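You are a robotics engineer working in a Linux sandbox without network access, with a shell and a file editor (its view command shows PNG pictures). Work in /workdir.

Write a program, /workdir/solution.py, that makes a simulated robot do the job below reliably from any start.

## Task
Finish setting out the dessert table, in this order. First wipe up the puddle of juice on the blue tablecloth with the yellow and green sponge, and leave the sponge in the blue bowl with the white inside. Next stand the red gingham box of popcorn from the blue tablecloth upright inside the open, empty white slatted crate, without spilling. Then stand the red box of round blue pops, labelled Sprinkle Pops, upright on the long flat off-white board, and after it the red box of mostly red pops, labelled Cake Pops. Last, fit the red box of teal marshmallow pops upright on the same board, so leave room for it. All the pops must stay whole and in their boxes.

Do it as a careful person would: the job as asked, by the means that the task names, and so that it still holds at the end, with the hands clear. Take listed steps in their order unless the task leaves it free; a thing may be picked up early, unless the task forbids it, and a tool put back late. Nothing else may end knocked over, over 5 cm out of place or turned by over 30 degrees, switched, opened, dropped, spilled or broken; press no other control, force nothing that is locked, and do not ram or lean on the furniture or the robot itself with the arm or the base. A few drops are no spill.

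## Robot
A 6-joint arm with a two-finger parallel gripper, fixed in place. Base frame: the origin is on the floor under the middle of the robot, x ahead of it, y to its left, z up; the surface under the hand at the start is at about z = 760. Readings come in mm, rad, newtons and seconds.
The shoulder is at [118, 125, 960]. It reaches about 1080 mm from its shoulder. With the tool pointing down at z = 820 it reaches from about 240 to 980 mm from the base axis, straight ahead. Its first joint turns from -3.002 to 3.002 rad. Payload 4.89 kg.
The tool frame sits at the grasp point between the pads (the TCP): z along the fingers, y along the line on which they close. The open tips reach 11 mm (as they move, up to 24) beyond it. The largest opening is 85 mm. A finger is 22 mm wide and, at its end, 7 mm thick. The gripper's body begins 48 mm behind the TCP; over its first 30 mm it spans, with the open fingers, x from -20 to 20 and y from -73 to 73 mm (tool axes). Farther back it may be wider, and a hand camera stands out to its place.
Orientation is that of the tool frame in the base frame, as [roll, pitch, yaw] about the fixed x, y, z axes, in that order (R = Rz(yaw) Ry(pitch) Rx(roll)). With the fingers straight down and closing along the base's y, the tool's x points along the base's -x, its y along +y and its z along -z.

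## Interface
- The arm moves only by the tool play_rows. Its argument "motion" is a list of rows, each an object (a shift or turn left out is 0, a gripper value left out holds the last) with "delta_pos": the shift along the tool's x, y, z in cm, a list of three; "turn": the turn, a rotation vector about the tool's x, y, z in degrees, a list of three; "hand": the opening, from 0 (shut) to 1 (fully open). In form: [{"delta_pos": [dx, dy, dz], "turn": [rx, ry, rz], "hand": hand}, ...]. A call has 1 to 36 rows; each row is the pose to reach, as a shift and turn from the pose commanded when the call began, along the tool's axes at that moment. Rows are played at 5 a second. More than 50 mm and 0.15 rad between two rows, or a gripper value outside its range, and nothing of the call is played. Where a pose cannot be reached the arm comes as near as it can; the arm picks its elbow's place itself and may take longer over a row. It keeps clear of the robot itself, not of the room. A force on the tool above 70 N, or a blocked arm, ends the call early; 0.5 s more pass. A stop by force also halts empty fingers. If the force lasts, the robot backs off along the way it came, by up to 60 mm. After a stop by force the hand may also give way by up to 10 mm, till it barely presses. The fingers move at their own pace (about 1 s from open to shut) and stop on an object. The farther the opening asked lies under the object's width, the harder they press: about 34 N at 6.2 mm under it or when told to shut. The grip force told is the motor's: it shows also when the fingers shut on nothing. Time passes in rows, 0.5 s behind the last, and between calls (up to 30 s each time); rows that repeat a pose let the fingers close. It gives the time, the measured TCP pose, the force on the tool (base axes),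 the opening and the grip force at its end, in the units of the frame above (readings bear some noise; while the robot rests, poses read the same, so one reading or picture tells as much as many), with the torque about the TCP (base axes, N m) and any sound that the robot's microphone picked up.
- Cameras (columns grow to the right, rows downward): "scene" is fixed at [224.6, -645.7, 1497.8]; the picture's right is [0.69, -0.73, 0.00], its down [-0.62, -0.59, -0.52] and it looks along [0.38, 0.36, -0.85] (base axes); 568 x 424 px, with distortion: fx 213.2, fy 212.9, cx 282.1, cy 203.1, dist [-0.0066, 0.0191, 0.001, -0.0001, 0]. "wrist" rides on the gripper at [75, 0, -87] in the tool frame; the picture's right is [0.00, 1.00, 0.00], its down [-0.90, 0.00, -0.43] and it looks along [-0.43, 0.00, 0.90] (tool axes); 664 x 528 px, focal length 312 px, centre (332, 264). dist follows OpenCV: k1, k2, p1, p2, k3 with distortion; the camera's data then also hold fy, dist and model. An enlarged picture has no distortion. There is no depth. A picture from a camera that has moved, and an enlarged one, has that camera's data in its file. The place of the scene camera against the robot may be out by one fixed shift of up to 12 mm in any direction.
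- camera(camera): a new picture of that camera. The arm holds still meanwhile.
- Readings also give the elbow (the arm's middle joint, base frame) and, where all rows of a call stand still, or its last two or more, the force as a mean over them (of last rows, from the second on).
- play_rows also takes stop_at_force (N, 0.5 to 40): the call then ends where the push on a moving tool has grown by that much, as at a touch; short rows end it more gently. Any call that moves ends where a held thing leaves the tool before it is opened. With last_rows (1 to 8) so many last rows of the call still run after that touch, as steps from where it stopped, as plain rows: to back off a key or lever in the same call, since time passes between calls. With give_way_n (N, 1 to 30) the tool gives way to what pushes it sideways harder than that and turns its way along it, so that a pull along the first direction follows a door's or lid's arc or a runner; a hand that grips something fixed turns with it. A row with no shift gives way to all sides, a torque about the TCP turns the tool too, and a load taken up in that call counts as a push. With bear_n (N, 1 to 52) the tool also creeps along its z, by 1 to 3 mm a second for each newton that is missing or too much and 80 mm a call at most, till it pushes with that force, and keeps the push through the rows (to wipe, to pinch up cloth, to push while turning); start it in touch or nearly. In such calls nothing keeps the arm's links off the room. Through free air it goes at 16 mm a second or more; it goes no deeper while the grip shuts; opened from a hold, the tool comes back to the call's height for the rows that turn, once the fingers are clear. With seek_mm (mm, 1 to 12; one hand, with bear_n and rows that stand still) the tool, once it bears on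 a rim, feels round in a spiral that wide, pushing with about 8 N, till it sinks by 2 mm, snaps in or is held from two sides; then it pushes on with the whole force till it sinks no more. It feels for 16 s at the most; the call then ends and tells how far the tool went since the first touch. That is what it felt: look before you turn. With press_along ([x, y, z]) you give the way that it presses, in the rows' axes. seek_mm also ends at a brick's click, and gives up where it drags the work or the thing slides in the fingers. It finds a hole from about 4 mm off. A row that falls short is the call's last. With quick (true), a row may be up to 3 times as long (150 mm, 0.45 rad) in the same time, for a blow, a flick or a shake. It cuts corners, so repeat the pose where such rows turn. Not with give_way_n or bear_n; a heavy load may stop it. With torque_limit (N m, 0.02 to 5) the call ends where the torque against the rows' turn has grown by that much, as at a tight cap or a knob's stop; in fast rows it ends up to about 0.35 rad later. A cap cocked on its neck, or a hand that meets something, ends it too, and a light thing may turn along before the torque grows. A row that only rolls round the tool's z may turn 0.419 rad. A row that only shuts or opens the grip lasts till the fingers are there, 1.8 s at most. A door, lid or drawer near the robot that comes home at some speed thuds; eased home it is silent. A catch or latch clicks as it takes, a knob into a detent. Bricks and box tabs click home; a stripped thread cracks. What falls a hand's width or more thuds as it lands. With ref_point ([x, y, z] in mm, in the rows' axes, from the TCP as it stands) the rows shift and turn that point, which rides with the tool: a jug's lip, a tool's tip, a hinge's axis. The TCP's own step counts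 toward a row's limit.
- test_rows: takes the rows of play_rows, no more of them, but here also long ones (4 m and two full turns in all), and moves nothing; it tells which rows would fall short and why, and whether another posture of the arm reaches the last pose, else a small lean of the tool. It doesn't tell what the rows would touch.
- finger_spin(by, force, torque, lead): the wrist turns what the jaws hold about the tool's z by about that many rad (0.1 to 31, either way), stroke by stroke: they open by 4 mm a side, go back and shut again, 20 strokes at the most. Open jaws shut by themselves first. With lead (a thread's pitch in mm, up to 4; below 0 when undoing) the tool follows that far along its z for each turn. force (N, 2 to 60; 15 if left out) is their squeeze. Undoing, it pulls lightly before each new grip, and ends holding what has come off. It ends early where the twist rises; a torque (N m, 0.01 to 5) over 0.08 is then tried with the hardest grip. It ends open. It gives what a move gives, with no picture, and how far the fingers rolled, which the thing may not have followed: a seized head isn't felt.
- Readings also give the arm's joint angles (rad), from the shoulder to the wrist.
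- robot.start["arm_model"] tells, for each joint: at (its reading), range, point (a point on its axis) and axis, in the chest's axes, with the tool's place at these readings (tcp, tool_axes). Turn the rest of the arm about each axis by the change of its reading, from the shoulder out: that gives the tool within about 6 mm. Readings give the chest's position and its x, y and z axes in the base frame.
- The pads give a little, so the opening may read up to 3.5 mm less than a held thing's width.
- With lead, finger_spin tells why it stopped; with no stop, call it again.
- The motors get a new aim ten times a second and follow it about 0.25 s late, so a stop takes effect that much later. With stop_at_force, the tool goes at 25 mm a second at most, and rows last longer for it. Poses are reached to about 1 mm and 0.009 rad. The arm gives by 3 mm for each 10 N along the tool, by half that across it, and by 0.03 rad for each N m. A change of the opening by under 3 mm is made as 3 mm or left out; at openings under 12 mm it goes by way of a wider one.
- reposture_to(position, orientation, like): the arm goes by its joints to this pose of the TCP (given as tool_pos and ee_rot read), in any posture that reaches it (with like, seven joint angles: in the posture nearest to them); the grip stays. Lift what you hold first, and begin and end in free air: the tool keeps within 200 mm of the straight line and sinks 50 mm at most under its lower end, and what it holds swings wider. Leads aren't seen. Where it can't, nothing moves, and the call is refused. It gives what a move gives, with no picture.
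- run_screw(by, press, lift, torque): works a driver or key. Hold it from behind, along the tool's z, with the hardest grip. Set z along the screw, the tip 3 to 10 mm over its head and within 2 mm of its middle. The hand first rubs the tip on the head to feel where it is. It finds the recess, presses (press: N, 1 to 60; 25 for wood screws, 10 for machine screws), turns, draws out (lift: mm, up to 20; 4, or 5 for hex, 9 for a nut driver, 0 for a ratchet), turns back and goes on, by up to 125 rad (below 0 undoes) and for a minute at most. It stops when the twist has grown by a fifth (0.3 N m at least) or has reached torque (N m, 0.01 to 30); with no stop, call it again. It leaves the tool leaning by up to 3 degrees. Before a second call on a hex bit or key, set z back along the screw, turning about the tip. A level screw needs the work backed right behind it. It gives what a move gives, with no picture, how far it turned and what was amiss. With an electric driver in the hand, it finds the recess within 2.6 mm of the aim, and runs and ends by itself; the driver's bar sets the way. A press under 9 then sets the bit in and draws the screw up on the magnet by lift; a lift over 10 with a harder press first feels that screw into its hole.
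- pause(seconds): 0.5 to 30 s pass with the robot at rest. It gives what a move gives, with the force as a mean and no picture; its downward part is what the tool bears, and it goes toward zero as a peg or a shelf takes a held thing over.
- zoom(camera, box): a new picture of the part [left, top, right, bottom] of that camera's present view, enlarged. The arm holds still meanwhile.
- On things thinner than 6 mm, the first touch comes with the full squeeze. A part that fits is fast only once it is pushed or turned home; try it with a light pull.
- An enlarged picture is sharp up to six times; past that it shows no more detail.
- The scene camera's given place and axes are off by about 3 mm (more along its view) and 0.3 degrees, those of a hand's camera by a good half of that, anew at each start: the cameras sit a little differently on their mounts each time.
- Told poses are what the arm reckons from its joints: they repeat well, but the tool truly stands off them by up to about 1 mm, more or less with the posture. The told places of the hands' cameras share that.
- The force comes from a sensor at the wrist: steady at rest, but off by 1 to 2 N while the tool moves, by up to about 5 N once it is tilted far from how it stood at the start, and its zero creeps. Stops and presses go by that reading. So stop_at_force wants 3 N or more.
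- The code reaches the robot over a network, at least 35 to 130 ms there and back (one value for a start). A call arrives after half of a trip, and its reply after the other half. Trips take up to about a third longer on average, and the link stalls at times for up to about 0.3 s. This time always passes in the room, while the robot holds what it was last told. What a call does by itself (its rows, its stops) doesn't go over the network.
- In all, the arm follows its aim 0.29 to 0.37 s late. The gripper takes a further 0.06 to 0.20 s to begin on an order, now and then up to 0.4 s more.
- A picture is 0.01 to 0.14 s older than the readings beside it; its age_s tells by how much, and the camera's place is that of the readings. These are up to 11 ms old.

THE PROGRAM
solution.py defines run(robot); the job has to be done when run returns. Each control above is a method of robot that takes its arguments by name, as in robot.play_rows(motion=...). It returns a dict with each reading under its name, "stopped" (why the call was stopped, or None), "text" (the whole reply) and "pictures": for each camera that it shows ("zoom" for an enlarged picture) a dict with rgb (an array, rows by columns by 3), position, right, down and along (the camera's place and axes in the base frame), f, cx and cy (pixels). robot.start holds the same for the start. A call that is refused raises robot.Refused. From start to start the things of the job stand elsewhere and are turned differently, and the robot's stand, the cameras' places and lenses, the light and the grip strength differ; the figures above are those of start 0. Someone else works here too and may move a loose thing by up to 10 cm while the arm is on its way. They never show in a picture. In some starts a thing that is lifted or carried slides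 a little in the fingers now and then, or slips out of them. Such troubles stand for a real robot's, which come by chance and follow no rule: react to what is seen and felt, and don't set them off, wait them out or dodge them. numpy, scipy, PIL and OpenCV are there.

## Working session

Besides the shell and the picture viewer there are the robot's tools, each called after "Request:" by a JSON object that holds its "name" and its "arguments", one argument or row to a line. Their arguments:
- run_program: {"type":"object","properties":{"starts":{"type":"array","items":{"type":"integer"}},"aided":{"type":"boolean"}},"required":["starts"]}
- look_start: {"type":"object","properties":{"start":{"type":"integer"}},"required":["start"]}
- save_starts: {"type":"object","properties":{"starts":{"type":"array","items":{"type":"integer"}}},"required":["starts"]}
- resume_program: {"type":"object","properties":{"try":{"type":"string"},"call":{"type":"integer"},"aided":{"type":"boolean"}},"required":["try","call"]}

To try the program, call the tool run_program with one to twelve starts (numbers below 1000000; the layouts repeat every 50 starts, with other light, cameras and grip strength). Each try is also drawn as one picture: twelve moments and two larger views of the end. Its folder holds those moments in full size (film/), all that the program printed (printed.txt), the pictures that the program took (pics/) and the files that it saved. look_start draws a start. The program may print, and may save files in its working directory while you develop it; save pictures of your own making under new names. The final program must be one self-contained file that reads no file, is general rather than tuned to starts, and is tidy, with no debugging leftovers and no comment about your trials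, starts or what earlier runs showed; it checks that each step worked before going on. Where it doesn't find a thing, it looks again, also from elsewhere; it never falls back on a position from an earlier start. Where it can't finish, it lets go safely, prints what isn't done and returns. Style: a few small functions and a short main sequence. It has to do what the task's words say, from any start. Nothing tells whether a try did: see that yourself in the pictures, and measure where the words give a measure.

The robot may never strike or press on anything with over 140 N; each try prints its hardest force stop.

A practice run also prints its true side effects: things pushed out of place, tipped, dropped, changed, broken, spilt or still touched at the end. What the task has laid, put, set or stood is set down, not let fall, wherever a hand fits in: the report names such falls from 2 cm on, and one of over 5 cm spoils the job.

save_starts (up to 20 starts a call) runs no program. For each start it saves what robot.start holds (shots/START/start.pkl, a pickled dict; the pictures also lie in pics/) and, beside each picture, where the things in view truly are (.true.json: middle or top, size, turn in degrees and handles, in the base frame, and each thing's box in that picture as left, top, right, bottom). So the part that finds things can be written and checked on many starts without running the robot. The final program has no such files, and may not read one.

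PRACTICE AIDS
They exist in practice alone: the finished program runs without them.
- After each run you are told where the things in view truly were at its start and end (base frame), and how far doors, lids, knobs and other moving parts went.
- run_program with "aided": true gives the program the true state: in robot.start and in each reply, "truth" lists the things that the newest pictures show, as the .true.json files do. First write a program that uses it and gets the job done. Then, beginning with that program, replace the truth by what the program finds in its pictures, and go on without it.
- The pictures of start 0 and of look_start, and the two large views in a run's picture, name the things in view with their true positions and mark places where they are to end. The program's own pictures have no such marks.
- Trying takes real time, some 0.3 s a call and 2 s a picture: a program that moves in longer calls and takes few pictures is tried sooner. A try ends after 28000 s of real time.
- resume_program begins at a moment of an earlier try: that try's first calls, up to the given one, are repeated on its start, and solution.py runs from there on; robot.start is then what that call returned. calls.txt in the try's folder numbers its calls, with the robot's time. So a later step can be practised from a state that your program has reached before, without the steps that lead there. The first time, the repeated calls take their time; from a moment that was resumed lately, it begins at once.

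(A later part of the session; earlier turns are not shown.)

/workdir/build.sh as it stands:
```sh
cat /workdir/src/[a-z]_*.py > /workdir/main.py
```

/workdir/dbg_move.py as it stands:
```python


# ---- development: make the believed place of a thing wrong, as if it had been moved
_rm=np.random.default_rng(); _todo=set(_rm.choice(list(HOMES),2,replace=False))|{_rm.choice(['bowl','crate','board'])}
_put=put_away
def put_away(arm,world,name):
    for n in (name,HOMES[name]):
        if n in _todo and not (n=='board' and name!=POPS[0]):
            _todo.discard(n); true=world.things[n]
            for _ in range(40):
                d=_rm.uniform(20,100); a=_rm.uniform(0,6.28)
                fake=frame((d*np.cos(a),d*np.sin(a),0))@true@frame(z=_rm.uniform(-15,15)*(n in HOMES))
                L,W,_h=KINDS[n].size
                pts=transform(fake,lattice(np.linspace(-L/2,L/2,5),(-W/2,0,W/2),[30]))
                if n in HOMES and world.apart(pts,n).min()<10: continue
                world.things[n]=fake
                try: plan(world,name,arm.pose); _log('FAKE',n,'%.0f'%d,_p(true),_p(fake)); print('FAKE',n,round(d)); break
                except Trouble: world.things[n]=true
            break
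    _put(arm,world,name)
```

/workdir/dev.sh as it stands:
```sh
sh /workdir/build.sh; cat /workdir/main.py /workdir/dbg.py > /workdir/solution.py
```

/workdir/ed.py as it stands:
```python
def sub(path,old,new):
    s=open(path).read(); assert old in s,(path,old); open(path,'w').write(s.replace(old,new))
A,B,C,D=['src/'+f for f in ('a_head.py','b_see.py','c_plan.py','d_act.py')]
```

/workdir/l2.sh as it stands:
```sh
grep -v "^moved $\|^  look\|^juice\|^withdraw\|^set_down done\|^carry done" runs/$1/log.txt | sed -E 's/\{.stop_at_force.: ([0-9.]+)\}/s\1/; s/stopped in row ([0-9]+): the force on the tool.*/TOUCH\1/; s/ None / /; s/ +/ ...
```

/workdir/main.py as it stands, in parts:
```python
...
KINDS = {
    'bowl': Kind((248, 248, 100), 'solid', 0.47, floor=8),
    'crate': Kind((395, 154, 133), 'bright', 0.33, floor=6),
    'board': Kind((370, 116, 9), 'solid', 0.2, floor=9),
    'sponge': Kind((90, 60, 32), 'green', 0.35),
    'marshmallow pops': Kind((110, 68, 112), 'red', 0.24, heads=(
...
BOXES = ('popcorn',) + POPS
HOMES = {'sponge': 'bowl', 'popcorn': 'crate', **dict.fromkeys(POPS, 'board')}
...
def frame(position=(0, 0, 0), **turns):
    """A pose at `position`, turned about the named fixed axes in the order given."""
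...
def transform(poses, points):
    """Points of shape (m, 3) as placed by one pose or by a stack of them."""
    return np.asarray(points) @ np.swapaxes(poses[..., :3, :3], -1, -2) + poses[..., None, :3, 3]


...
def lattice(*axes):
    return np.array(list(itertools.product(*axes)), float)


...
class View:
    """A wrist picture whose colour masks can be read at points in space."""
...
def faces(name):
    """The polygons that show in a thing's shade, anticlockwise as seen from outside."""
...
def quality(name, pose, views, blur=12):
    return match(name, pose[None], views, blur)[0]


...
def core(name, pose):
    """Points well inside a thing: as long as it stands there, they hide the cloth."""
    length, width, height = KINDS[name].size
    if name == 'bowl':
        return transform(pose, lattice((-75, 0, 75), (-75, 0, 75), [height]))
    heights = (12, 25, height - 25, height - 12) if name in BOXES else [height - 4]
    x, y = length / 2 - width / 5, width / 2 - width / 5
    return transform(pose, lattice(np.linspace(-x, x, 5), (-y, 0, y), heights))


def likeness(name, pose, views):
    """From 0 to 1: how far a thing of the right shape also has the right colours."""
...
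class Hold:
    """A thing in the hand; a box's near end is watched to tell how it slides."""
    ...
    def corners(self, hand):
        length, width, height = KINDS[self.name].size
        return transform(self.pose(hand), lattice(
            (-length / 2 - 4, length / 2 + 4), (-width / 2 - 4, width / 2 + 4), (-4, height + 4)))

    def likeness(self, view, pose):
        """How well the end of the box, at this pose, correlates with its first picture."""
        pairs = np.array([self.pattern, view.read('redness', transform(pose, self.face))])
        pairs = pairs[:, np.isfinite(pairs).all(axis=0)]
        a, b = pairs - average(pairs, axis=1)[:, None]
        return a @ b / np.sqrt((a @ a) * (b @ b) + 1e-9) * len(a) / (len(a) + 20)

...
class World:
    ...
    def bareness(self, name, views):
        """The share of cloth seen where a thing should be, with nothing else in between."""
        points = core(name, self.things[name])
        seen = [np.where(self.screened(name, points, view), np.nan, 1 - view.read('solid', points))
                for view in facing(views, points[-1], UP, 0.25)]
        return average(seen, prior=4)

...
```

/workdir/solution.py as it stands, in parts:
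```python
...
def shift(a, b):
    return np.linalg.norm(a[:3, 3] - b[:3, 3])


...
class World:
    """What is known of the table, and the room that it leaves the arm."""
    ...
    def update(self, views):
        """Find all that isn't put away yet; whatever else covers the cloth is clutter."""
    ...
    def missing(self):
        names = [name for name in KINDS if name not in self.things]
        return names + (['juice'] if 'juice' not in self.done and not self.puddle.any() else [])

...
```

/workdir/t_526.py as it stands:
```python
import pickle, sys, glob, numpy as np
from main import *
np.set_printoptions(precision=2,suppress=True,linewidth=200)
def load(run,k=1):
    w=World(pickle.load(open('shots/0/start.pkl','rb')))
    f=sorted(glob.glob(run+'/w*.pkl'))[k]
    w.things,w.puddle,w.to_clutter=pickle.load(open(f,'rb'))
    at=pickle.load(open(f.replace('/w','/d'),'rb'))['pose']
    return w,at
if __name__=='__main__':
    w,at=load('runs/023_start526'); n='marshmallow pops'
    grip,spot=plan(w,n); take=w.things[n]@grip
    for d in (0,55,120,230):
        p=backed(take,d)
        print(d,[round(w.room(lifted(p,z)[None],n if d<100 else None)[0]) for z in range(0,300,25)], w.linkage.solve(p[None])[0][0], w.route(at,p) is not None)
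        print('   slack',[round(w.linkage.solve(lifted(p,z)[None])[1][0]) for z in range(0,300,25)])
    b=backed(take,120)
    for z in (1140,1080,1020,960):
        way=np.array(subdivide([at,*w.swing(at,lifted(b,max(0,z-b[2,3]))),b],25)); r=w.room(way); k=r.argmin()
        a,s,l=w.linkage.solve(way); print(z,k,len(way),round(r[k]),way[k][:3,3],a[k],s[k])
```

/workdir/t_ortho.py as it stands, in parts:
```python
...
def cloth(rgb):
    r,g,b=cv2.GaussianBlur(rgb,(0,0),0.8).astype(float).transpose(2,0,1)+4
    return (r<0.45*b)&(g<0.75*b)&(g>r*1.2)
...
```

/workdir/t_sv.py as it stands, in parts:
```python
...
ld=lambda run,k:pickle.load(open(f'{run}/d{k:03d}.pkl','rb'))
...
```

Request:
{"name": "run_program", "arguments": {
  "starts": [836,840,842,843,844,846,847,848]
}}

```text
start 836: the program ran to its end; ended at 686 s after 299 calls; force stops 0; side effects: none; picture: runs/042_start836/film.png
truly, at the start (base frame, mm): sponge middle [332.0, -240.0, 776.0]; spare bowl top [666.0, 93.0, 768.0], turned -49.0 degrees; gingham popcorn box middle [168.0, -539.0, 842.0], turned -33.0 degrees; sprinkle pop box middle [580.0, -438.0, 816.0], turned -135.0 degrees; long white board middle [803.0, -553.0, 764.0], turned -135.0 degrees; cake pop box middle [672.0, -276.0, 816.0], turned -135.0 degrees; marshmallow pop box middle [368.0, -438.0, 816.0], turned -135.0 degrees; red cake pop middle [694.0, -233.0, 861.0], turned -136.0 degrees; red cake pop middle [665.0, -263.0, 855.0], turned -135.0 degrees; red cake pop middle [712.0, -259.0, 862.0], turned -134.0 degrees; red cake pop middle [686.0, -285.0, 864.0], turned -135.0 degrees; blue sprinkle cake pop middle [661.0, -310.0, 863.0], turned -136.0 degrees; serving bowl middle [666.0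, 93.0, 810.0], turned -49.0 degrees; blue sprinkle cake pop middle [628.0, -423.0, 875.0], turned -134.0 degrees; chocolate cake pop middle [573.0, -425.0, 860.0], turned -135.0 degrees; blue sprinkle cake pop middle [607.0, -445.0, 874.0], turned -135.0 degrees
truly, at the end (base frame, mm): sponge middle [664.0, 93.0, 784.0]; gingham popcorn box middle [541.0, -864.0, 848.0], turned 114.0 degrees; sprinkle pop box middle [720.0, -636.0, 825.0], turned 134.0 degrees; long white board middle [803.0, -553.0, 764.0], turned -135.0 degrees; cake pop box middle [888.0, -469.0, 825.0], turned 134.0 degrees; marshmallow pop box middle [803.0, -552.0, 825.0], turned 133.0 degrees; blue sprinkle cake pop middle [691.0, -639.0, 882.0], turned 134.0 degrees; blue sprinkle cake pop middle [713.0, -662.0, 883.0], turned 134.0 degrees; blue sprinkle cake pop middle [711.0, -605.0, 873.0], turned 136.0 degrees; blue sprinkle cake pop middle [735.0, -684.0, 884.0], turned 135.0 degrees; chocolate cake pop middle [734.0, -629.0, 869.0], turned 134.0 degrees; marshmallow pop middle [767.0, -536.0, 874.0], turned 133.0 degrees; marshmallow pop middle [782.0, -552.0, 877.0], turned 134.0 degrees; marshmallow pop middle [797.0, -569.0, 875.0], turned 134.0 degrees; marshmallow pop middle [780.0, -507.0, 873.0], turned 134.0 degrees; marshmallow pop middle [796.0, -525.0, 868.0], turned 134.0 degrees
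truly, parts that move: right medium pinwheel vanes turns from 0 (shut) to 360 (open) degrees: 0 at the start, 0 to 0 on the way, 0 at the end
FAKE popcorn 65
Looking again: the popcorn is no longer where it was.
FAKE crate 28
Looking again: the crate is no longer where it was.
FAKE cake pops 56
Looking again: the cake pops is no longer where it was.
The dessert table is set out.

start 840: the program ran to its end; ended at 739 s after 309 calls; force stops 0; side effects: none; picture: runs/042_start840/film.png
truly, at the start (base frame, mm): sponge middle [380.0, -144.0, 776.0]; spare bowl top [725.0, 165.0, 768.0], turned -136.0 degrees; gingham popcorn box middle [107.0, -478.0, 842.0], turned -6.0 degrees; sprinkle pop box middle [651.0, -368.0, 816.0], turned -135.0 degrees; long white board middle [874.0, -482.0, 764.0], turned -135.0 degrees; cake pop box middle [742.0, -205.0, 816.0], turned -135.0 degrees; marshmallow pop box middle [438.0, -368.0, 816.0], turned -135.0 degrees; marshmallow pop middle [394.0, -392.0, 864.0], turned -134.0 degrees; marshmallow pop middle [423.0, -405.0, 865.0], turned -136.0 degrees; marshmallow pop middle [411.0, -375.0, 859.0], turned -134.0 degrees; marshmallow pop middle [439.0, -389.0, 868.0], turned -135.0 degrees; marshmallow pop middle [426.0, -359.0, 865.0], turned -135.0 degrees; marshmallow pop middle [455.0, -373.0, 866.0], turned -135.0 degrees; marshmallow pop middle [443.0, -343.0, 864.0], turned -135.0 degrees; wrapped lifebuoy biscuit middle [288.0, -694.0, 831.0], turned -164.0 degrees; marshmallow pop middle [471.0, -356.0, 862.0], turned -134.0 degrees
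truly, at the end (base frame, mm): sponge middle [723.0, 164.0, 784.0]; spare bowl top [725.0, 165.0, 768.0], turned -136.0 degrees; gingham popcorn box middle [611.0, -796.0, 848.0], turned 113.0 degrees; sprinkle pop box middle [797.0, -568.0, 825.0], turned 136.0 degrees; long white board middle [874.0, -482.0, 764.0], turned -135.0 degrees; cake pop box middle [963.0, -400.0, 825.0], turned 135.0 degrees; marshmallow pop box middle [879.0, -483.0, 825.0], turned 135.0 degrees; blue sprinkle cake pop middle [768.0, -572.0, 882.0], turned 135.0 degrees; blue sprinkle cake pop middle [791.0, -594.0, 883.0], turned 136.0 degrees; blue sprinkle cake pop middle [786.0, -538.0, 873.0], turned 136.0 degrees; blue sprinkle cake pop middle [813.0, -615.0, 884.0], turned 137.0 degrees; chocolate cake pop middle [810.0, -561.0, 869.0], turned 135.0 degrees; marshmallow pop middle [842.0, -468.0, 874.0], turned 134.0 degrees; marshmallow pop middle [857.0, -484.0, 877.0], turned 135.0 degrees; marshmallow pop middle [873.0, -500.0, 874.0], turned 135.0 degrees; marshmallow pop middle [854.0, -439.0, 873.0], turned 136.0 degrees
truly, parts that move: right large pinwheel vanes turns from 0 (shut) to 360 (open) degrees: -0 at the start, -0 to -0 on the way, -0 at the end; right medium pinwheel vanes turns from 0 (shut) to 360 (open) degrees: 0 at the start, 0 to 0 on the way, 0 at the end; right small pinwheel vanes turns from 0 (shut) to 360 (open) degrees: 0 at the start, 0 to 0 on the way, 0 at the end
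FAKE popcorn 64
Looking again: the popcorn is no longer where it was.
FAKE crate 72
Looking again: the popcorn would not go down on its spot.
FAKE marshmallow pops 96
Looking again: the marshmallow pops is no longer where it was.
The dessert table is set out.

start 842: the program ran to its end; ended at 783 s after 339 calls; force stops 0; side effects: none; picture: runs/042_start842/film.png
truly, at the start (base frame, mm): sponge middle [196.0, -292.0, 776.0]; spare bowl top [651.0, 28.0, 768.0], turned -135.0 degrees; gingham popcorn box middle [37.0, -505.0, 842.0], turned -49.0 degrees; sprinkle pop box middle [580.0, -438.0, 816.0], turned -135.0 degrees; long white board middle [803.0, -553.0, 764.0], turned -135.0 degrees; cake pop box middle [672.0, -276.0, 816.0], turned -135.0 degrees; marshmallow pop box middle [368.0, -438.0, 816.0], turned -135.0 degrees; marshmallow pop middle [385.0, -444.0, 866.0], turned -135.0 degrees; marshmallow pop middle [372.0, -414.0, 864.0], turned -135.0 degrees; marshmallow pop middle [401.0, -427.0, 862.0], turned -134.0 degrees; marshmallow pop middle [369.0, -460.0, 868.0], turned -135.0 degrees; marshmallow pop middle [356.0, -430.0, 865.0], turned -135.0 degrees; marshmallow pop middle [389.0, -397.0, 859.0], turned -136.0 degrees; marshmallow pop middle [353.0, -475.0, 865.0], turned -136.0 degrees; marshmallow pop middle [341.0, -446.0, 859.0], turned -134.0 degrees; marshmallow pop middle [323.0, -463.0, 864.0], turned -134.0 degrees
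truly, at the end (base frame, mm): sponge middle [652.0, 28.0, 784.0]; gingham popcorn box middle [540.0, -864.0, 848.0], turned 114.0 degrees; sprinkle pop box middle [721.0, -638.0, 825.0], turned 136.0 degrees; long white board middle [803.0, -553.0, 764.0], turned -135.0 degrees; cake pop box middle [885.0, -469.0, 825.0], turned 136.0 degrees; marshmallow pop box middle [800.0, -552.0, 825.0], turned 135.0 degrees; blue sprinkle cake pop middle [692.0, -643.0, 882.0], turned 136.0 degrees; blue sprinkle cake pop middle [715.0, -665.0, 883.0], turned 136.0 degrees; blue sprinkle cake pop middle [711.0, -608.0, 873.0], turned 138.0 degrees; blue sprinkle cake pop middle [737.0, -686.0, 884.0], turned 137.0 degrees; marshmallow pop middle [763.0, -537.0, 874.0], turned 135.0 degrees; chocolate cake pop middle [734.0, -631.0, 869.0], turned 136.0 degrees; marshmallow pop middle [778.0, -553.0, 877.0], turned 136.0 degrees; marshmallow pop middle [775.0, -508.0, 873.0], turned 129.0 degrees; marshmallow pop middle [795.0, -568.0, 874.0], turned 136.0 degrees; marshmallow pop middle [792.0, -525.0, 868.0], turned 135.0 degrees
truly, parts that move: right medium pinwheel vanes turns from 0 (shut) to 360 (open) degrees: 0 at the start, 0 to 0 on the way, 0 at the end
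FAKE popcorn 84
Looking again: the popcorn is no longer where it was.
FAKE crate 60
Looking again: the popcorn would not go down on its spot.
FAKE sprinkle pops 56
Looking again: the sprinkle pops is no longer where it was.
The dessert table is set out.

start 843: the program ran to its end; ended at 520 s after 221 calls; force stops 0; side effects: none; picture: runs/042_start843/film.png
truly, at the start (base frame, mm): sponge middle [180.0, -378.0, 776.0]; spare bowl top [703.0, 133.0, 768.0], turned 42.0 degrees; gingham popcorn box middle [204.0, -508.0, 842.0], turned -153.0 degrees; right popcorn crate top [612.0, -797.0, 766.0], turned -157.0 degrees; sprinkle pop box middle [651.0, -368.0, 816.0], turned -135.0 degrees; long white board middle [874.0, -482.0, 764.0], turned -135.0 degrees; cake pop box middle [743.0, -205.0, 816.0], turned -135.0 degrees; marshmallow pop box middle [438.0, -368.0, 816.0], turned -135.0 degrees; marshmallow pop middle [394.0, -392.0, 864.0], turned -134.0 degrees; marshmallow pop middle [423.0, -405.0, 865.0], turned -136.0 degrees; marshmallow pop middle [411.0, -375.0, 859.0], turned -134.0 degrees; marshmallow pop middle [439.0, -389.0, 868.0], turned -135.0 degrees; marshmallow pop middle [426.0, -359.0, 865.0], turned -135.0 degrees; marshmallow pop middle [455.0, -373.0, 866.0], turned -135.0 degrees; wrapped lifebuoy biscuit middle [288.0, -694.0, 831.0], turned -164.0 degrees; marshmallow pop middle [443.0, -343.0, 864.0], turned -135.0 degrees
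truly, at the end (base frame, mm): gingham popcorn box middle [615.0, -790.0, 848.0], turned -68.0 degrees; sprinkle pop box middle [820.0, -578.0, 825.0], turned 135.0 degrees; long white board middle [874.0, -482.0, 764.0], turned -135.0 degrees; cake pop box middle [987.0, -411.0, 825.0], turned 136.0 degrees; marshmallow pop box middle [902.0, -493.0, 825.0], turned 135.0 degrees; blue sprinkle cake pop middle [791.0, -582.0, 882.0], turned 135.0 degrees; blue sprinkle cake pop middle [813.0, -604.0, 883.0], turned 135.0 degrees; blue sprinkle cake pop middle [810.0, -548.0, 873.0], turned 136.0 degrees; blue sprinkle cake pop middle [835.0, -626.0, 884.0], turned 136.0 degrees; chocolate cake pop middle [833.0, -571.0, 869.0], turned 135.0 degrees; marshmallow pop middle [866.0, -477.0, 874.0], turned 134.0 degrees; marshmallow pop middle [881.0, -493.0, 877.0], turned 135.0 degrees; wrapped sailboat biscuit middle [631.0, -609.0, 831.0], turned -168.0 degrees; marshmallow pop middle [878.0, -448.0, 873.0], turned 136.0 degrees; marshmallow pop middle [897.0, -509.0, 874.0], turned 135.0 degrees; wrapped sailboat biscuit middle [630.0, -608.0, 813.0], turned -168.0 degrees
truly, parts that move: right medium pinwheel vanes turns from 0 (shut) to 360 (open) degrees: 0 at the start, 0 to 0 on the way, 0 at the end
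FAKE popcorn 92
Looking again: the popcorn is no longer where it was.
FAKE board 31
FAKE cake pops 47
Looking again: the cake pops is no longer where it was.
The dessert table is set out.

start 844: the program ran to its end; ended at 559 s after 229 calls; force stops 0; side effects: none; picture: runs/042_start844/film.png
truly, at the start (base frame, mm): sponge middle [296.0, -244.0, 776.0]; spare bowl top [859.0, 278.0, 768.0], turned 40.0 degrees; gingham popcorn box middle [281.0, -470.0, 842.0], turned 109.0 degrees; sprinkle pop box middle [686.0, -332.0, 816.0], turned -135.0 degrees; long white board middle [909.0, -447.0, 764.0], turned -135.0 degrees; cake pop box middle [778.0, -170.0, 816.0], turned -135.0 degrees; marshmallow pop box middle [474.0, -332.0, 816.0], turned -135.0 degrees; marshmallow pop middle [429.0, -357.0, 864.0], turned -134.0 degrees; marshmallow pop middle [459.0, -369.0, 865.0], turned -136.0 degrees; wrapped lifebuoy biscuit middle [324.0, -658.0, 831.0], turned -164.0 degrees; marshmallow pop middle [447.0, -340.0, 859.0], turned -134.0 degrees; marshmallow pop middle [475.0, -354.0, 868.0], turned -135.0 degrees; wrapped lifebuoy biscuit middle [325.0, -659.0, 813.0], turned -167.0 degrees; marshmallow pop middle [462.0, -324.0, 865.0], turned -135.0 degrees; striped menu card middle [406.0, -553.0, 799.0], turned -166.0 degrees; wrapped sailboat biscuit middle [324.0, -659.0, 795.0], turned -168.0 degrees
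truly, at the end (base frame, mm): sponge middle [901.0, 330.0, 811.0]; spare bowl top [859.0, 278.0, 768.0], turned 40.0 degrees; gingham popcorn box middle [646.0, -760.0, 848.0], turned 112.0 degrees; sprinkle pop box middle [828.0, -529.0, 825.0], turned 135.0 degrees; long white board middle [909.0, -447.0, 764.0], turned -135.0 degrees; cake pop box middle [995.0, -365.0, 825.0], turned 134.0 degrees; marshmallow pop box middle [911.0, -447.0, 825.0], turned 135.0 degrees; blue sprinkle cake pop middle [799.0, -533.0, 882.0], turned 134.0 degrees; blue sprinkle cake pop middle [822.0, -556.0, 883.0], turned 135.0 degrees; blue sprinkle cake pop middle [818.0, -500.0, 873.0], turned 136.0 degrees; blue sprinkle cake pop middle [843.0, -577.0, 884.0], turned 136.0 degrees; chocolate cake pop middle [842.0, -523.0, 869.0], turned 135.0 degrees; marshmallow pop middle [874.0, -432.0, 874.0], turned 135.0 degrees; marshmallow pop middle [889.0, -448.0, 877.0], turned 136.0 degrees; marshmallow pop middle [905.0, -464.0, 874.0], turned 135.0 degrees; marshmallow pop middle [886.0, -403.0, 873.0], turned 136.0 degrees
truly, parts that move: right medium pinwheel vanes turns from 0 (shut) to 360 (open) degrees: 0 at the start, 0 to 0 on the way, 0 at the end; right large pinwheel vanes turns from 0 (shut) to 360 (open) degrees: -0 at the start, -0 to -0 on the way, -0 at the end; right small pinwheel vanes turns from 0 (shut) to 360 (open) degrees: 0 at the start, 0 to 0 on the way, 0 at the end
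FAKE sponge 61
Looking again: the sponge is no longer where it was.
FAKE bowl 78
FAKE sprinkle pops 85
Looking again: the sprinkle pops is no longer where it was.
The dessert table is set out.

start 846: the program ran to its end; ended at 561 s after 236 calls; force stops 0; side effects: none; picture: runs/042_start846/film.png
truly, at the start (base frame, mm): sponge middle [302.0, -299.0, 776.0]; spare bowl top [721.0, 99.0, 768.0], turned -135.0 degrees; gingham popcorn box middle [204.0, -398.0, 842.0], turned 164.0 degrees; right popcorn crate top [612.0, -797.0, 766.0], turned -157.0 degrees; sprinkle pop box middle [651.0, -368.0, 816.0], turned -135.0 degrees; long white board middle [874.0, -482.0, 764.0], turned -135.0 degrees; cake pop box middle [743.0, -205.0, 816.0], turned -135.0 degrees; marshmallow pop box middle [438.0, -368.0, 816.0], turned -135.0 degrees; marshmallow pop middle [394.0, -392.0, 864.0], turned -134.0 degrees; marshmallow pop middle [411.0, -375.0, 859.0], turned -134.0 degrees; marshmallow pop middle [426.0, -359.0, 865.0], turned -135.0 degrees; marshmallow pop middle [423.0, -405.0, 865.0], turned -136.0 degrees; marshmallow pop middle [439.0, -389.0, 868.0], turned -135.0 degrees; marshmallow pop middle [443.0, -343.0, 864.0], turned -135.0 degrees; marshmallow pop middle [455.0, -373.0, 866.0], turned -135.0 degrees; marshmallow pop middle [460.0, -327.0, 859.0], turned -136.0 degrees
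truly, at the end (base frame, mm): sponge middle [734.0, 90.0, 788.0]; spare bowl top [721.0, 99.0, 768.0], turned -135.0 degrees; gingham popcorn box middle [612.0, -791.0, 848.0], turned -67.0 degrees; sprinkle pop box middle [791.0, -565.0, 825.0], turned 134.0 degrees; long white board middle [874.0, -482.0, 764.0], turned -135.0 degrees; cake pop box middle [958.0, -397.0, 825.0], turned 134.0 degrees; marshmallow pop box middle [872.0, -477.0, 825.0], turned 136.0 degrees; blue sprinkle cake pop middle [763.0, -568.0, 882.0], turned 134.0 degrees; blue sprinkle cake pop middle [785.0, -591.0, 883.0], turned 135.0 degrees; blue sprinkle cake pop middle [782.0, -535.0, 873.0], turned 139.0 degrees; blue sprinkle cake pop middle [806.0, -613.0, 884.0], turned 136.0 degrees; chocolate cake pop middle [805.0, -558.0, 869.0], turned 134.0 degrees; marshmallow pop middle [835.0, -462.0, 874.0], turned 135.0 degrees; marshmallow pop middle [851.0, -478.0, 877.0], turned 137.0 degrees; marshmallow pop middle [867.0, -493.0, 874.0], turned 136.0 degrees; marshmallow pop middle [847.0, -432.0, 873.0], turned 137.0 degrees
truly, parts that move: right medium pinwheel vanes turns from 0 (shut) to 360 (open) degrees: 0 at the start, 0 to 0 on the way, 0 at the end; right small pinwheel vanes turns from 0 (shut) to 360 (open) degrees: 0 at the start, 0 to 0 on the way, 0 at the end
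FAKE sponge 94
Looking again: the sponge is no longer where it was.
FAKE bowl 20
FAKE sprinkle pops 72
Looking again: the sprinkle pops is no longer where it was.
The dessert table is set out.

start 847: the program ran to its end; ended at 785 s after 323 calls; force stops 0; side effects: none; picture: runs/042_start847/film.png
truly, at the start (base frame, mm): sponge middle [224.0, -358.0, 776.0]; gingham popcorn box middle [173.0, -506.0, 842.0], turned -61.0 degrees; sprinkle pop box middle [580.0, -438.0, 816.0], turned -135.0 degrees; long white board middle [803.0, -553.0, 764.0], turned -135.0 degrees; cake pop box middle [672.0, -276.0, 816.0], turned -135.0 degrees; marshmallow pop box middle [368.0, -438.0, 816.0], turned -135.0 degrees; marshmallow pop middle [389.0, -397.0, 859.0], turned -136.0 degrees; marshmallow pop middle [372.0, -414.0, 864.0], turned -135.0 degrees; marshmallow pop middle [401.0, -427.0, 862.0], turned -134.0 degrees; marshmallow pop middle [356.0, -430.0, 865.0], turned -135.0 degrees; marshmallow pop middle [385.0, -444.0, 866.0], turned -135.0 degrees; marshmallow pop middle [369.0, -460.0, 868.0], turned -135.0 degrees; marshmallow pop middle [341.0, -446.0, 859.0], turned -134.0 degrees; marshmallow pop middle [323.0, -463.0, 864.0], turned -134.0 degrees; marshmallow pop middle [353.0, -475.0, 865.0], turned -136.0 degrees; blue sprinkle cake pop middle [550.0, -448.0, 864.0], turned -134.0 degrees
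truly, at the end (base frame, mm): sponge middle [652.0, 26.0, 784.0]; gingham popcorn box middle [537.0, -868.0, 848.0], turned 113.0 degrees; sprinkle pop box middle [726.0, -639.0, 825.0], turned 135.0 degrees; long white board middle [803.0, -553.0, 764.0], turned -135.0 degrees; cake pop box middle [893.0, -473.0, 825.0], turned 135.0 degrees; marshmallow pop box middle [812.0, -556.0, 825.0], turned 136.0 degrees; blue sprinkle cake pop middle [698.0, -644.0, 882.0], turned 135.0 degrees; blue sprinkle cake pop middle [720.0, -666.0, 883.0], turned 136.0 degrees; blue sprinkle cake pop middle [716.0, -609.0, 873.0], turned 136.0 degrees; blue sprinkle cake pop middle [742.0, -687.0, 884.0], turned 137.0 degrees; chocolate cake pop middle [740.0, -633.0, 869.0], turned 135.0 degrees; marshmallow pop middle [774.0, -541.0, 874.0], turned 136.0 degrees; marshmallow pop middle [790.0, -557.0, 877.0], turned 136.0 degrees; marshmallow pop middle [786.0, -512.0, 873.0], turned 137.0 degrees; marshmallow pop middle [807.0, -573.0, 874.0], turned 136.0 degrees; marshmallow pop middle [803.0, -529.0, 868.0], turned 136.0 degrees
truly, parts that move: right medium pinwheel vanes turns from 0 (shut) to 360 (open) degrees: 0 at the start, 0 to 0 on the way, 0 at the end; right large pinwheel vanes turns from 0 (shut) to 360 (open) degrees: -0 at the start, -0 to -0 on the way, -0 at the end
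FAKE sponge 23
Looking again: the sponge is no longer where it was.
FAKE crate 43
Looking again: the popcorn would not go down on its spot.
FAKE cake pops 26
Looking again: the cake pops is no longer where it was.
The dessert table is set out.

start 848: the program ran to its end; ended at 545 s after 232 calls; force stops 0; side effects: none; picture: runs/042_start848/film.png
truly, at the start (base frame, mm): sponge middle [233.0, -298.0, 776.0]; gingham popcorn box middle [140.0, -479.0, 842.0], turned 98.0 degrees; right popcorn crate top [612.0, -797.0, 766.0], turned -157.0 degrees; sprinkle pop box middle [651.0, -368.0, 816.0], turned -135.0 degrees; long white board middle [874.0, -482.0, 764.0], turned -135.0 degrees; cake pop box middle [743.0, -205.0, 816.0], turned -135.0 degrees; marshmallow pop box middle [438.0, -368.0, 816.0], turned -135.0 degrees; marshmallow pop middle [394.0, -392.0, 864.0], turned -134.0 degrees; marshmallow pop middle [426.0, -359.0, 865.0], turned -135.0 degrees; marshmallow pop middle [411.0, -375.0, 859.0], turned -134.0 degrees; marshmallow pop middle [423.0, -405.0, 865.0], turned -136.0 degrees; marshmallow pop middle [439.0, -389.0, 868.0], turned -135.0 degrees; marshmallow pop middle [443.0, -343.0, 864.0], turned -135.0 degrees; marshmallow pop middle [455.0, -373.0, 866.0], turned -135.0 degrees; marshmallow pop middle [460.0, -327.0, 859.0], turned -136.0 degrees; marshmallow pop middle [471.0, -356.0, 862.0], turned -134.0 degrees
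truly, at the end (base frame, mm): sponge middle [704.0, 114.0, 784.0]; gingham popcorn box middle [595.0, -814.0, 848.0], turned -68.0 degrees; right popcorn crate top [612.0, -797.0, 766.0], turned -157.0 degrees; sprinkle pop box middle [796.0, -566.0, 825.0], turned 135.0 degrees; long white board middle [874.0, -482.0, 764.0], turned -135.0 degrees; cake pop box middle [961.0, -399.0, 825.0], turned 134.0 degrees; marshmallow pop box middle [877.0, -482.0, 825.0], turned 134.0 degrees; blue sprinkle cake pop middle [768.0, -570.0, 882.0], turned 134.0 degrees; blue sprinkle cake pop middle [790.0, -593.0, 883.0], turned 135.0 degrees; blue sprinkle cake pop middle [786.0, -537.0, 873.0], turned 135.0 degrees; blue sprinkle cake pop middle [811.0, -614.0, 884.0], turned 136.0 degrees; marshmallow pop middle [841.0, -466.0, 874.0], turned 134.0 degrees; chocolate cake pop middle [810.0, -560.0, 869.0], turned 135.0 degrees; marshmallow pop middle [856.0, -482.0, 877.0], turned 135.0 degrees; marshmallow pop middle [853.0, -437.0, 873.0], turned 135.0 degrees; marshmallow pop middle [872.0, -498.0, 875.0], turned 135.0 degrees
truly, parts that move: right large pinwheel vanes turns from 0 (shut) to 360 (open) degrees: -0 at the start, -0 to -0 on the way, -0 at the end; right medium pinwheel vanes turns from 0 (shut) to 360 (open) degrees: 0 at the start, 0 to 0 on the way, 0 at the end
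FAKE sponge 81
Looking again: the sponge is no longer where it was.
FAKE crate 66
FAKE cake pops 97
Looking again: the cake pops is no longer where it was.
The dessert table is set out.
```

```bash
cd /workdir; ls runs | tail -70 | tr '\n' ' '; ls runs/042_start844 | head -20; ls runs/042_start844 | wc -l; sh l2.sh 042_start844 160 | head -60; cat t_scr.py | head -50
```

```text
032_start700 032_start703 032_start704 032_start706 032_start708 032_start715 032_start717 032_start718 032_start724 032_start732 032_start741 032_start744 033_start732 034_start732 035_start732 036_start806 036_start809 036_start815 036_start818 036_start825 036_start827 036_start832 036_start834 036_start839 036_start841 036_start845 036_start849 037_start825 038_start820 038_start825 039_start800 039_start801 039_start802 039_start803 039_start804 039_start805 039_start807 039_start808 039_start810 039_start811 039_start812 039_start875 040_start813 040_start814 040_start816 040_start817 040_start819 040_start821 040_start822 040_start823 040_start824 040_start826 040_start828 040_start829 041_start830 041_start831 041_start833 041_start835 041_start836 041_start837 041_start838 041_start840 042_start836 042_start840 042_start842 042_start843 042_start844 042_start846 042_start847 042_start848 calls.txt
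d001.pkl
d002.pkl
d003.pkl
d004.pkl
d005.pkl
d006.pkl
d007.pkl
d008.pkl
d009.pkl
d010.pkl
d011.pkl
d012.pkl
d013.pkl
d014.pkl
d015.pkl
d016.pkl
d017.pkl
d018.pkl
d019.pkl
105
update popc(282 -471 760 107.1)0.40 cake(776 -172 760 45.4)0.53 spri(686 -334 760 47.0)0.59 mars(475 -333 760 44.0)0.62 puddle 8128
plan sponge lean 0 x 0 spot (860 275 768 -30.0) access 44 29
FAKE sponge 61 (297 -244 760 38.7) (276 -301 760 35.2)
plan sponge lean 0 x 0 spot (860 275 768 -30.0) access 44 29
moved spo 0.59
TROUBLE in pick the sponge is no longer where it was
 play 1 85.0 {} [ 275.9 -301.9 1138.7] F [-0.1 0.4 -0.4] w 85.1 0.0 
moved spo 0.66
update popc(282 -469 760 110.0)0.41 mars(475 -332 760 43.2)0.58 spri(687 -333 760 44.9)0.68 cake(778 -170 760 46.3)0.64 puddle 8080
plan sponge lean 0 x 0 spot (907 338 768 -120.0) access 22 18
FAKE bowl 78 (860 275 760 0.0) (907 338 760 0.0)
plan sponge lean 0 x 0 spot (907 338 768 -120.0) access 22 18
 play 18 s5 [ 297.3 -245.3 1080.2] F [ 0. -0.1 0.6] w 85.1 0.1 
 play 18 s5 [ 296.9 -245.4 1020.4] F [-0.3 0. 0.7] w 85.1 0.1 
sight sponge(297 -245 760 39.6) q 0.68
sight sponge(297 -244 760 38.7) q 0.81
sight sponge(297 -244 760 38.7) q 0.86
 play 13 s7 [ 297.8 -244.2 790.1] F [-0.3 -0.3 0.4] w 85.1 0.0 
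 play 1 46 {} [ 297.9 -244.7 791.5] F [-0.1 0.3 5.8] w 45.3 8.2 
 play 1 42.95 {} [ 297.9 -244.2 791.8] F [-0.2 0.2 5.5] w 43.9 7.9 
grasp done t=162
pick done t=162
 play 16 s4.5 [ 491. -102.7 794.8] F [-0.4 0.1 2.4] w 43.9 7.6 TOUCH12
 play 20 {'bear_n': 6} [ 492.2 -101.8 791.1] F [3.7 2.1 5.6] w 43.9 8.4 
 play 22 {'bear_n': 6} [ 507.7 -132.4 791.4] F [3.5 1.4 5.2] w 43.9 7.7 
wipe done t=190
 play 24 s4.5 [900.4 328.8 911.2] F [0.5 0. 0.2] w 43.7 5.8 
 play 24 s4.5 [901.3 328.1 823. ] F [-2.1 -1. 2. ] w 43.9 7.4 TOUCH22
 play 8 s4.5 [900.7 329.3 822.3] F [-1.7 -2.3 2.5] w 43.9 7.1 TOUCH6
 play 7 s4.5 [901.1 328.5 822.1] F [-1.6 -1.6 2.6] w 43.9 7.1 TOUCH6
 play 1 85.0 {} [900.9 329.6 821.2] F [0. 0.2 0.6] w 85.1 0.2 
confirm sponge(896 336 766 -115.5) 0.47
plan popcorn lean 25 x 5 spot (647 -761 766 113.7) access 75 48
 play 9 s5 [ 246.4 -373.4 1116. ] F [-0.2 -0.4 0.2] w 85.1 0.1 
moved cra 0.06
sight popcorn(282 -469 760 110.0) q 0.44
sight popcorn(282 -470 760 110.0) q 0.47
sight popcorn(283 -471 760 110.7) q 0.48
 play 14 s7 [ 280.6 -467. 906.9] F [-0.4 -0.1 0.3] w 85.1 0.1 
 play 1 60 {} [ 281. -466.8 907. ] F [-0.8 -0.6 0.2] w 69.9 0.2 stopped in row 1: the held thing left the tool; the commanded pose is 
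 play 1 56.95 {} [ 281. -466.6 907.3] F [-0.6 -0.4 0.1] w 60.5 15.0 
 play 1 53.900000000000006 {} [ 280.9 -466.7 907.7] F [-1. -0.5 2.9] w 59.1 23.0 
follow 1 x0.0 z0.0 tilt -0.0 like 0.98
grasp done t=256
pick done t=256
 play 5 s7 [ 280.9 -466.7 933.3] F [-0.8 -0.2 -0.6] w 59.1 23.0 
follow 1 x0.0 z0.0 tilt -0.0 like 0.97
follow 1 x0.0 z0.5 tilt -0.0 like 0.96
moved cra 0.12
follow 1 x0.0 z0.5 tilt -0.0 like 0.97
follow 1 x-0.5 z-0.0 tilt -0.0 like 0.96
 play 32 s4.5 [ 644.8 -756.7 921.7] F [-0.7 -0.5 0.2] w 58.9 22.8 
 play 14 s4.5 [ 644.8 -756.5 913.8] F [-1.1 -0.6 1.1] w 58.9 23.2 TOUCH9
 play 1 85.0 {} [ 644.9 -756.5 913.8] F [-0.8 -0.3 0.6] w 85.1 0.2 
confirm popcorn(647 -761 766 113.7) 0.54
plan sprinkle pops lean 45 x -32 spot (828 -530 769 -45.0) access 19 25
FAKE sprinkle pops 85 (687 -333 760 44.9) (623 -388 760 39.0)
plan sprinkle pops lean 45 x -32 spot (828 -530 769 -45.0) access 19 25
moved spr 0.32
TROUBLE in pick the sprinkle pops is no longer where it was
from t_sv import *
from t_526 import load
for run in sorted(glob.glob(sys.argv[1])):
    w,_=load(run,0); k=0; s=run[5:]; last=None
    while True:
        k+=1
        try: d=ld(run,k)
        except: break
        if not d['hold']:
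            if last: w.things[last[0]]=last[1]; last=None
            continue
        n,g=d['hold']
        if last is None: w.things.pop(n,None); s+=' |'+n[:3]
        h=Hold(n,d['pose']@np.linalg.inv(g),d['pose']); last=(n,h.origin)
        if n in BOXES:
            v=View(d['pic']); s+=' %.0f'%(100*w.screened(n,transform(h.origin,h.face[::10]),v).mean())
    print(s)
```

```bash
cd /workdir; cat t_sv.py | head -30; sed -n 1,25p t_526.py; ls -d runs/03[0-6]_* | wc -l; ls runs/036_start806 | grep -v "^d0"; cat runs/036_start806/log.txt | grep -n "look\|done\|confirm" | head -70 | cut -c1-60 | tr '\n' ';'
```

```text
from t_all import *
import main,re
ld=lambda run,k:pickle.load(open(f'{run}/d{k:03d}.pkl','rb'))
def surveys(pat,allsv=False):
    for run in sorted(glob.glob(pat)):
        try: L=open(run+'/log.txt').read().split('\n')
        except: 
            yield run,list(range(1,10)); continue
        if not any(l.startswith('update') for l in L): yield run,list(range(1,10)); continue
        k=0;last=0;n=0
        for l in L:
            if l.startswith('  look'): k=int(l.split()[1])
            if l.startswith('update'):
                yield run,list(range(last+1,k+1)); last=k; n+=1
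                if not allsv or n>=3: break
            if l.startswith('plan'): break
def gain(pic,g):
    p=dict(pic); p['rgb']=np.uint8(np.clip(np.float32(pic['rgb'])*g,0,255)); return p
if __name__=='__main__':
  g=float(sys.argv[2]) if len(sys.argv)>2 else 1
  for run,ks in surveys(sys.argv[1],True):
    i=int(run.split('start')[1])%50; T=world_of(i).things
    w=World(pickle.load(open('shots/0/start.pkl','rb'))); t0=time.time()
    V=[View(gain(ld(run,k)['pic'],g)) for k in ks]; w.update(V)
    s=''
    for n,p in w.things.items():
        e=np.linalg.norm((p-T[n])[:2,3]); a=(bearing(p[:3,0])-bearing(T[n][:3,0])+180)%360-180
        if n not in POPS: a=(a+90)%180-90
        s+=' %s %.2f %.0f/%.0f'%(n[:3],quality(n,p,V)*likeness(n,p,V),e,0 if n=='bowl' else a)
    print(run[5:],ks[0],len(ks),w.missing(),w.puddle.sum()*16,s,'%.0fs'%(time.time()-t0),flush=True)
import pickle, sys, glob, numpy as np
from main import *
np.set_printoptions(precision=2,suppress=True,linewidth=200)
def load(run,k=1):
    w=World(pickle.load(open('shots/0/start.pkl','rb')))
    f=sorted(glob.glob(run+'/w*.pkl'))[k]
    w.things,w.puddle,w.to_clutter=pickle.load(open(f,'rb'))
    at=pickle.load(open(f.replace('/w','/d'),'rb'))['pose']
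    return w,at
if __name__=='__main__':
    w,at=load('runs/023_start526'); n='marshmallow pops'
    grip,spot=plan(w,n); take=w.things[n]@grip
    for d in (0,55,120,230):
        p=backed(take,d)
        print(d,[round(w.room(lifted(p,z)[None],n if d<100 else None)[0]) for z in range(0,300,25)], w.linkage.solve(p[None])[0][0], w.route(at,p) is not None)
        print('   slack',[round(w.linkage.solve(lifted(p,z)[None])[1][0]) for z in range(0,300,25)])
    b=backed(take,120)
    for z in (1140,1080,1020,960):
        way=np.array(subdivide([at,*w.swing(at,lifted(b,max(0,z-b[2,3]))),b],25)); r=w.room(way); k=r.argmin()
        a,s,l=w.linkage.solve(way); print(z,k,len(way),round(r[k]),way[k][:3,3],a[k],s[k])
39
calls.txt
film
film.png
pics
printed.txt
solution.pycat: runs/036_start806/log.txt: No such file or directory
```

```bash
cd /workdir; cat > t_home.py <<'EOF'
from t_sv import *
from t_526 import load
import main
old=main.core
def new(name,pose):
    length,width,height=KINDS[name].size
    if name=='bowl': return transform(pose,faces(name)[0][::2]*(0.9,0.9,1))
    heights=(12,25,height-25,height-12) if name in BOXES else [height-4]
    m=30 if name=='crate' else 13
    x,y=length/2-m,width/2-m
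    return transform(pose,lattice(np.linspace(-x,x,5),(-y,0,y),heights))
runs=[r for p in sys.argv[1:] for r in sorted(glob.glob(p)) if glob.glob(r+'/d001.pkl') and len(glob.glob(r+'/w*.pkl'))==1]
tot={}
for run in runs:
    w,_=load(run,0); k=int(glob.glob(run+'/w*.pkl')[0][-7:-4]); last=None
    V=[View(ld(run,j)['pic']) for j in range(1,k+1)]
    fa={}; det={}; over=set()
    def probe(views,sv=False):
        for tag,c in (('o',old),('n',new)):
            main.core=c
            for n in ('bowl','board'):
                true=w.things[n]
                fa[tag,n]=max(fa.get((tag,n),0),w.bareness(n,views))
                if n in over or sv: continue
                for d in (25,40,60):
                    for a in (range(0,360,90) if n=='bowl' else (90,270)):
                        w.things[n]=true@frame((d*np.cos(np.radians(a)),d*np.sin(np.radians(a)),0))
                        det[tag,n,d,a]=det.get((tag,n,d,a),False) or w.bareness(n,views)>0.22
                w.things[n]=true
    probe(V,True)
    while True:
        k+=1
        try: d=ld(run,k)
        except Exception: break
        load_=None
        if not d['hold']:
            if last:
                w.things[last[0]]=last[1]; over.add(HOMES[last[0]]); last=None
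        else:
            n,g=d['hold']
            if last is None: w.things.pop(n,None)
            h=Hold(n,d['pose']@np.linalg.inv(g),d['pose']); last=(n,h.origin); load_=h.corners(d['pose'])
        probe([View(d['pic'],load_)])
    for (t,n,d,a),v in det.items(): tot.setdefault((n,d,t),[]).append(v)
    print(run[5:],' '.join('%s%s %.2f'%(t,n[:3],v) for (t,n),v in fa.items()),flush=True)
print({k:round(np.mean(v),2) for k,v in sorted(tot.items())})
EOF
time python t_home.py 'runs/032_*' 'runs/031_*' 'runs/030_*' 'runs/038_*'
```

```text
032_start700 obow 0.00 oboa 0.00 nbow 0.00 nboa 0.00
032_start703 obow 0.00 oboa 0.00 nbow 0.00 nboa 0.00
032_start704 obow 0.00 oboa 0.00 nbow 0.00 nboa 0.00
032_start706 obow 0.00 oboa 0.00 nbow 0.00 nboa 0.00
032_start708 obow 0.00 oboa 0.00 nbow 0.00 nboa 0.00
032_start715 obow 0.00 oboa 0.00 nbow 0.00 nboa 0.00
032_start717 obow 0.00 oboa 0.00 nbow 0.00 nboa 0.00
032_start718 obow 0.00 oboa 0.00 nbow 0.00 nboa 0.00
032_start724 obow 0.00 oboa 0.00 nbow 0.00 nboa 0.00
032_start741 obow 0.00 oboa 0.00 nbow 0.00 nboa 0.00
032_start744 obow 0.00 oboa 0.00 nbow 0.00 nboa 0.00
031_start520 obow 0.00 oboa 0.00 nbow 0.00 nboa 0.00
031_start624 obow 0.00 oboa 0.00 nbow 0.00 nboa 0.00
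031_start651 obow 0.00 oboa 0.00 nbow 0.00 nboa 0.00
031_start652 obow 0.00 oboa 0.00 nbow 0.00 nboa 0.00
031_start654 obow 0.00 oboa 0.00 nbow 0.00 nboa 0.00
030_start520 obow 0.00 oboa 0.00 nbow 0.00 nboa 0.00
030_start543 obow 0.00 oboa 0.00 nbow 0.00 nboa 0.00
030_start546 obow 0.00 oboa 0.00 nbow 0.00 nboa 0.00
030_start547 obow 0.00 oboa 0.00 nbow 0.00 nboa 0.00
030_start606 obow 0.00 oboa 0.00 nbow 0.00 nboa 0.00
030_start624 obow 0.00 oboa 0.00 nbow 0.00 nboa 0.00
038_start820 obow 0.00 oboa 0.00 nbow 0.00 nboa 0.00
038_start825 obow 0.00 oboa 0.00 nbow 0.00 nboa 0.00
{('board', 25, 'n'): np.float64(1.0), ('board', 25, 'o'): np.float64(0.23), ('board', 40, 'n'): np.float64(1.0), ('board', 40, 'o'): np.float64(1.0), ('board', 60, 'n'): np.float64(1.0), ('board', 60, 'o'): np.float64(1.0), ('bowl', 25, 'n'): np.float64(0.68), ('bowl', 25, 'o'): np.float64(0.09), ('bowl', 40, 'n'): np.float64(0.78), ('bowl', 40, 'o'): np.float64(0.29), ('bowl', 60, 'n'): np.float64(0.8), ('bowl', 60, 'o'): np.float64(0.52)}
real	0m23.700s
user	0m20.777s
sys	0m1.625s
```

```bash
cd /workdir; cat > e61.py <<'EOF'
from ed import *
sub(B,"""    \"\"\"Points well inside a thing: as long as it stands there, they hide the cloth.\"\"\"
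    length, width, height = KINDS[name].size
    if name == 'bowl':
        return transform(pose, lattice((-75, 0, 75), (-75, 0, 75), [height]))
    heights = (12, 25, height - 25, height - 12) if name in BOXES else [height - 4]
    x, y = length / 2 - width / 5, width / 2 - width / 5
""","""    \"\"\"Points inside a thing: as long as it stands there, they hide the cloth.\"\"\"
    length, width, height = KINDS[name].size
    if name == 'bowl':
        return transform(pose, faces(name)[0][::2] * (0.9, 0.9, 1))
    heights = (12, 25, height - 25, height - 12) if name in BOXES else [height - 4]
    inset = 30 if name == 'crate' else 13
    x, y = length / 2 - inset, width / 2 - inset
""")
EOF
python e61.py; sh build.sh; grep -n "core(" main.py; cat > t_like.py <<'EOF'
from t_sv import *
import main, good_039 as g
from t_526 import load
for run in [r for p in sys.argv[1:] for r in sorted(glob.glob(p)) if glob.glob(r+'/d001.pkl') and len(glob.glob(r+'/w*.pkl'))==1]:
    w,_=load(run,0); k=int(glob.glob(run+'/w*.pkl')[0][-7:-4]); V=[View(ld(run,j)['pic']) for j in range(1,k+1)]
    print(run[5:],' '.join('%s %.2f*(%.2f>%.2f)'%(n,quality(n,w.things[n],V),g.likeness(n,w.things[n],V),main.likeness(n,w.things[n],V)) for n in ('bowl','board','sponge')))
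EOF
python t_like.py 'runs/032_*' 'runs/031_*' 'runs/030_*' 'runs/038_*'
```

```text
366:def core(name, pose):
383:    return share(views, 'green' if name == 'sponge' else 'pale', core(name, pose))
681:        points = core(name, self.things[name])
032_start700 bowl 0.61*(1.00>1.00) board 0.49*(1.00>0.99) sponge 0.88*(1.00>1.00)
032_start703 bowl 0.77*(1.00>1.00) board 0.53*(0.99>1.00) sponge 0.86*(1.00>1.00)
032_start704 bowl 0.84*(1.00>1.00) board 0.43*(1.00>1.00) sponge 0.90*(1.00>1.00)
032_start706 bowl 0.88*(1.00>1.00) board 0.46*(1.00>1.00) sponge 0.88*(1.00>1.00)
032_start708 bowl 0.76*(1.00>1.00) board 0.51*(0.99>1.00) sponge 0.86*(1.00>1.00)
032_start715 bowl 0.86*(1.00>1.00) board 0.46*(1.00>1.00) sponge 0.89*(1.00>1.00)
032_start717 bowl 0.73*(1.00>1.00) board 0.48*(0.99>1.00) sponge 0.82*(1.00>1.00)
032_start718 bowl 0.80*(1.00>1.00) board 0.47*(0.99>1.00) sponge 0.89*(1.00>1.00)
032_start724 bowl 0.66*(1.00>1.00) board 0.41*(0.99>0.99) sponge 0.87*(1.00>1.00)
032_start741 bowl 0.86*(1.00>1.00) board 0.53*(1.00>1.00) sponge 0.89*(1.00>1.00)
032_start744 bowl 0.55*(1.00>1.00) board 0.35*(1.00>1.00) sponge 0.83*(1.00>1.00)
031_start520 bowl 0.81*(1.00>1.00) board 0.49*(1.00>1.00) sponge 0.82*(1.00>1.00)
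031_start624 bowl 0.67*(1.00>1.00) board 0.46*(0.99>1.00) sponge 0.90*(1.00>1.00)
031_start651 bowl 0.76*(1.00>1.00) board 0.56*(1.00>1.00) sponge 0.86*(1.00>1.00)
031_start652 bowl 0.69*(1.00>1.00) board 0.51*(1.00>1.00) sponge 0.88*(1.00>1.00)
031_start654 bowl 0.80*(1.00>1.00) board 0.39*(1.00>1.00) sponge 0.90*(1.00>1.00)
030_start520 bowl 0.82*(1.00>1.00) board 0.50*(1.00>1.00) sponge 0.76*(1.00>1.00)
030_start543 bowl 0.67*(1.00>1.00) board 0.42*(1.00>1.00) sponge 0.86*(1.00>1.00)
030_start546 bowl 0.83*(1.00>1.00) board 0.55*(1.00>0.99) sponge 0.86*(1.00>1.00)
030_start547 bowl 0.83*(1.00>1.00) board 0.55*(1.00>1.00) sponge 0.89*(1.00>1.00)
030_start606 bowl 0.86*(1.00>1.00) board 0.46*(1.00>1.00) sponge 0.86*(1.00>1.00)
030_start624 bowl 0.66*(1.00>1.00) board 0.46*(0.99>1.00) sponge 0.88*(1.00>1.00)
038_start820 bowl 0.87*(1.00>1.00) board 0.47*(1.00>1.00) sponge 0.89*(1.00>1.00)
038_start825 bowl 0.70*(1.00>1.00) board 0.48*(1.00>1.00) sponge 0.88*(1.00>1.00)
```

```bash
cd /workdir; cat > t_sv2.py <<'EOF'
from t_sv import *
runs=[r for p in sys.argv[2:] for r in sorted(glob.glob(p)) if glob.glob(r+'/d001.pkl') and glob.glob(r+'/w*.pkl')]
for run in runs[int(sys.argv[1])::2]:
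    f=sorted(glob.glob(run+'/w*.pkl'))[0]; k=int(f[-7:-4]); T=pickle.load(open(f,'rb'))[0]
    w=World(pickle.load(open('shots/0/start.pkl','rb')))
    V=[View(ld(run,j)['pic']) for j in range(1,k+1)]; w.update(V)
    print(run[5:],w.missing(),'max diff %.1f'%max(shift(w.things[n],T[n]) for n in T if n in w.things),flush=True)
EOF
(OMP_NUM_THREADS=1 python t_sv2.py 0 'runs/03[0-8]_*' 'runs/04[12]_*' > o0.txt & OMP_NUM_THREADS=1 python t_sv2.py 1 'runs/03[0-8]_*' 'runs/04[12]_*' > o1.txt; wait); cat o0.txt o1.txt | sort | awk '{printf "%s %s %s; ", $1,$2,$NF}'; sh dev.sh; cat dbg_move.py >> solution.py
```

```text
030_start520 [] 0.0; 030_start543 [] 0.0; 030_start546 [] 0.0; 030_start547 [] 0.0; 030_start606 [] 0.0; 030_start624 [] 0.0; 031_start520 [] 0.0; 031_start624 [] 0.0; 031_start651 [] 0.0; 031_start652 [] 0.0; 031_start653 [] 0.0; 031_start654 [] 0.0; 032_start700 [] 0.0; 032_start703 [] 0.0; 032_start704 [] 0.0; 032_start706 [] 0.0; 032_start708 [] 0.0; 032_start715 [] 0.0; 032_start717 [] 0.0; 032_start718 [] 0.0; 032_start724 [] 0.0; 032_start732 [] 0.0; 032_start741 [] 0.0; 032_start744 [] 0.0; 037_start825 [] 0.0; 038_start820 [] 0.0; 038_start825 [] 0.0; 041_start830 [] 0.0; 041_start831 [] 0.0; 041_start833 [] 0.0; 041_start835 [] 0.0; 041_start836 [] 0.0; 041_start837 [] 0.0; 041_start838 [] 0.0; 041_start840 [] 0.0; 042_start836 [] 0.0; 042_start840 [] 0.0; 042_start842 [] 0.0; 042_start843 [] 0.0; 042_start844 [] 0.0; 042_start846 [] 0.0; 042_start847 [] 0.0; 042_start848 [] 0.0; 
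```

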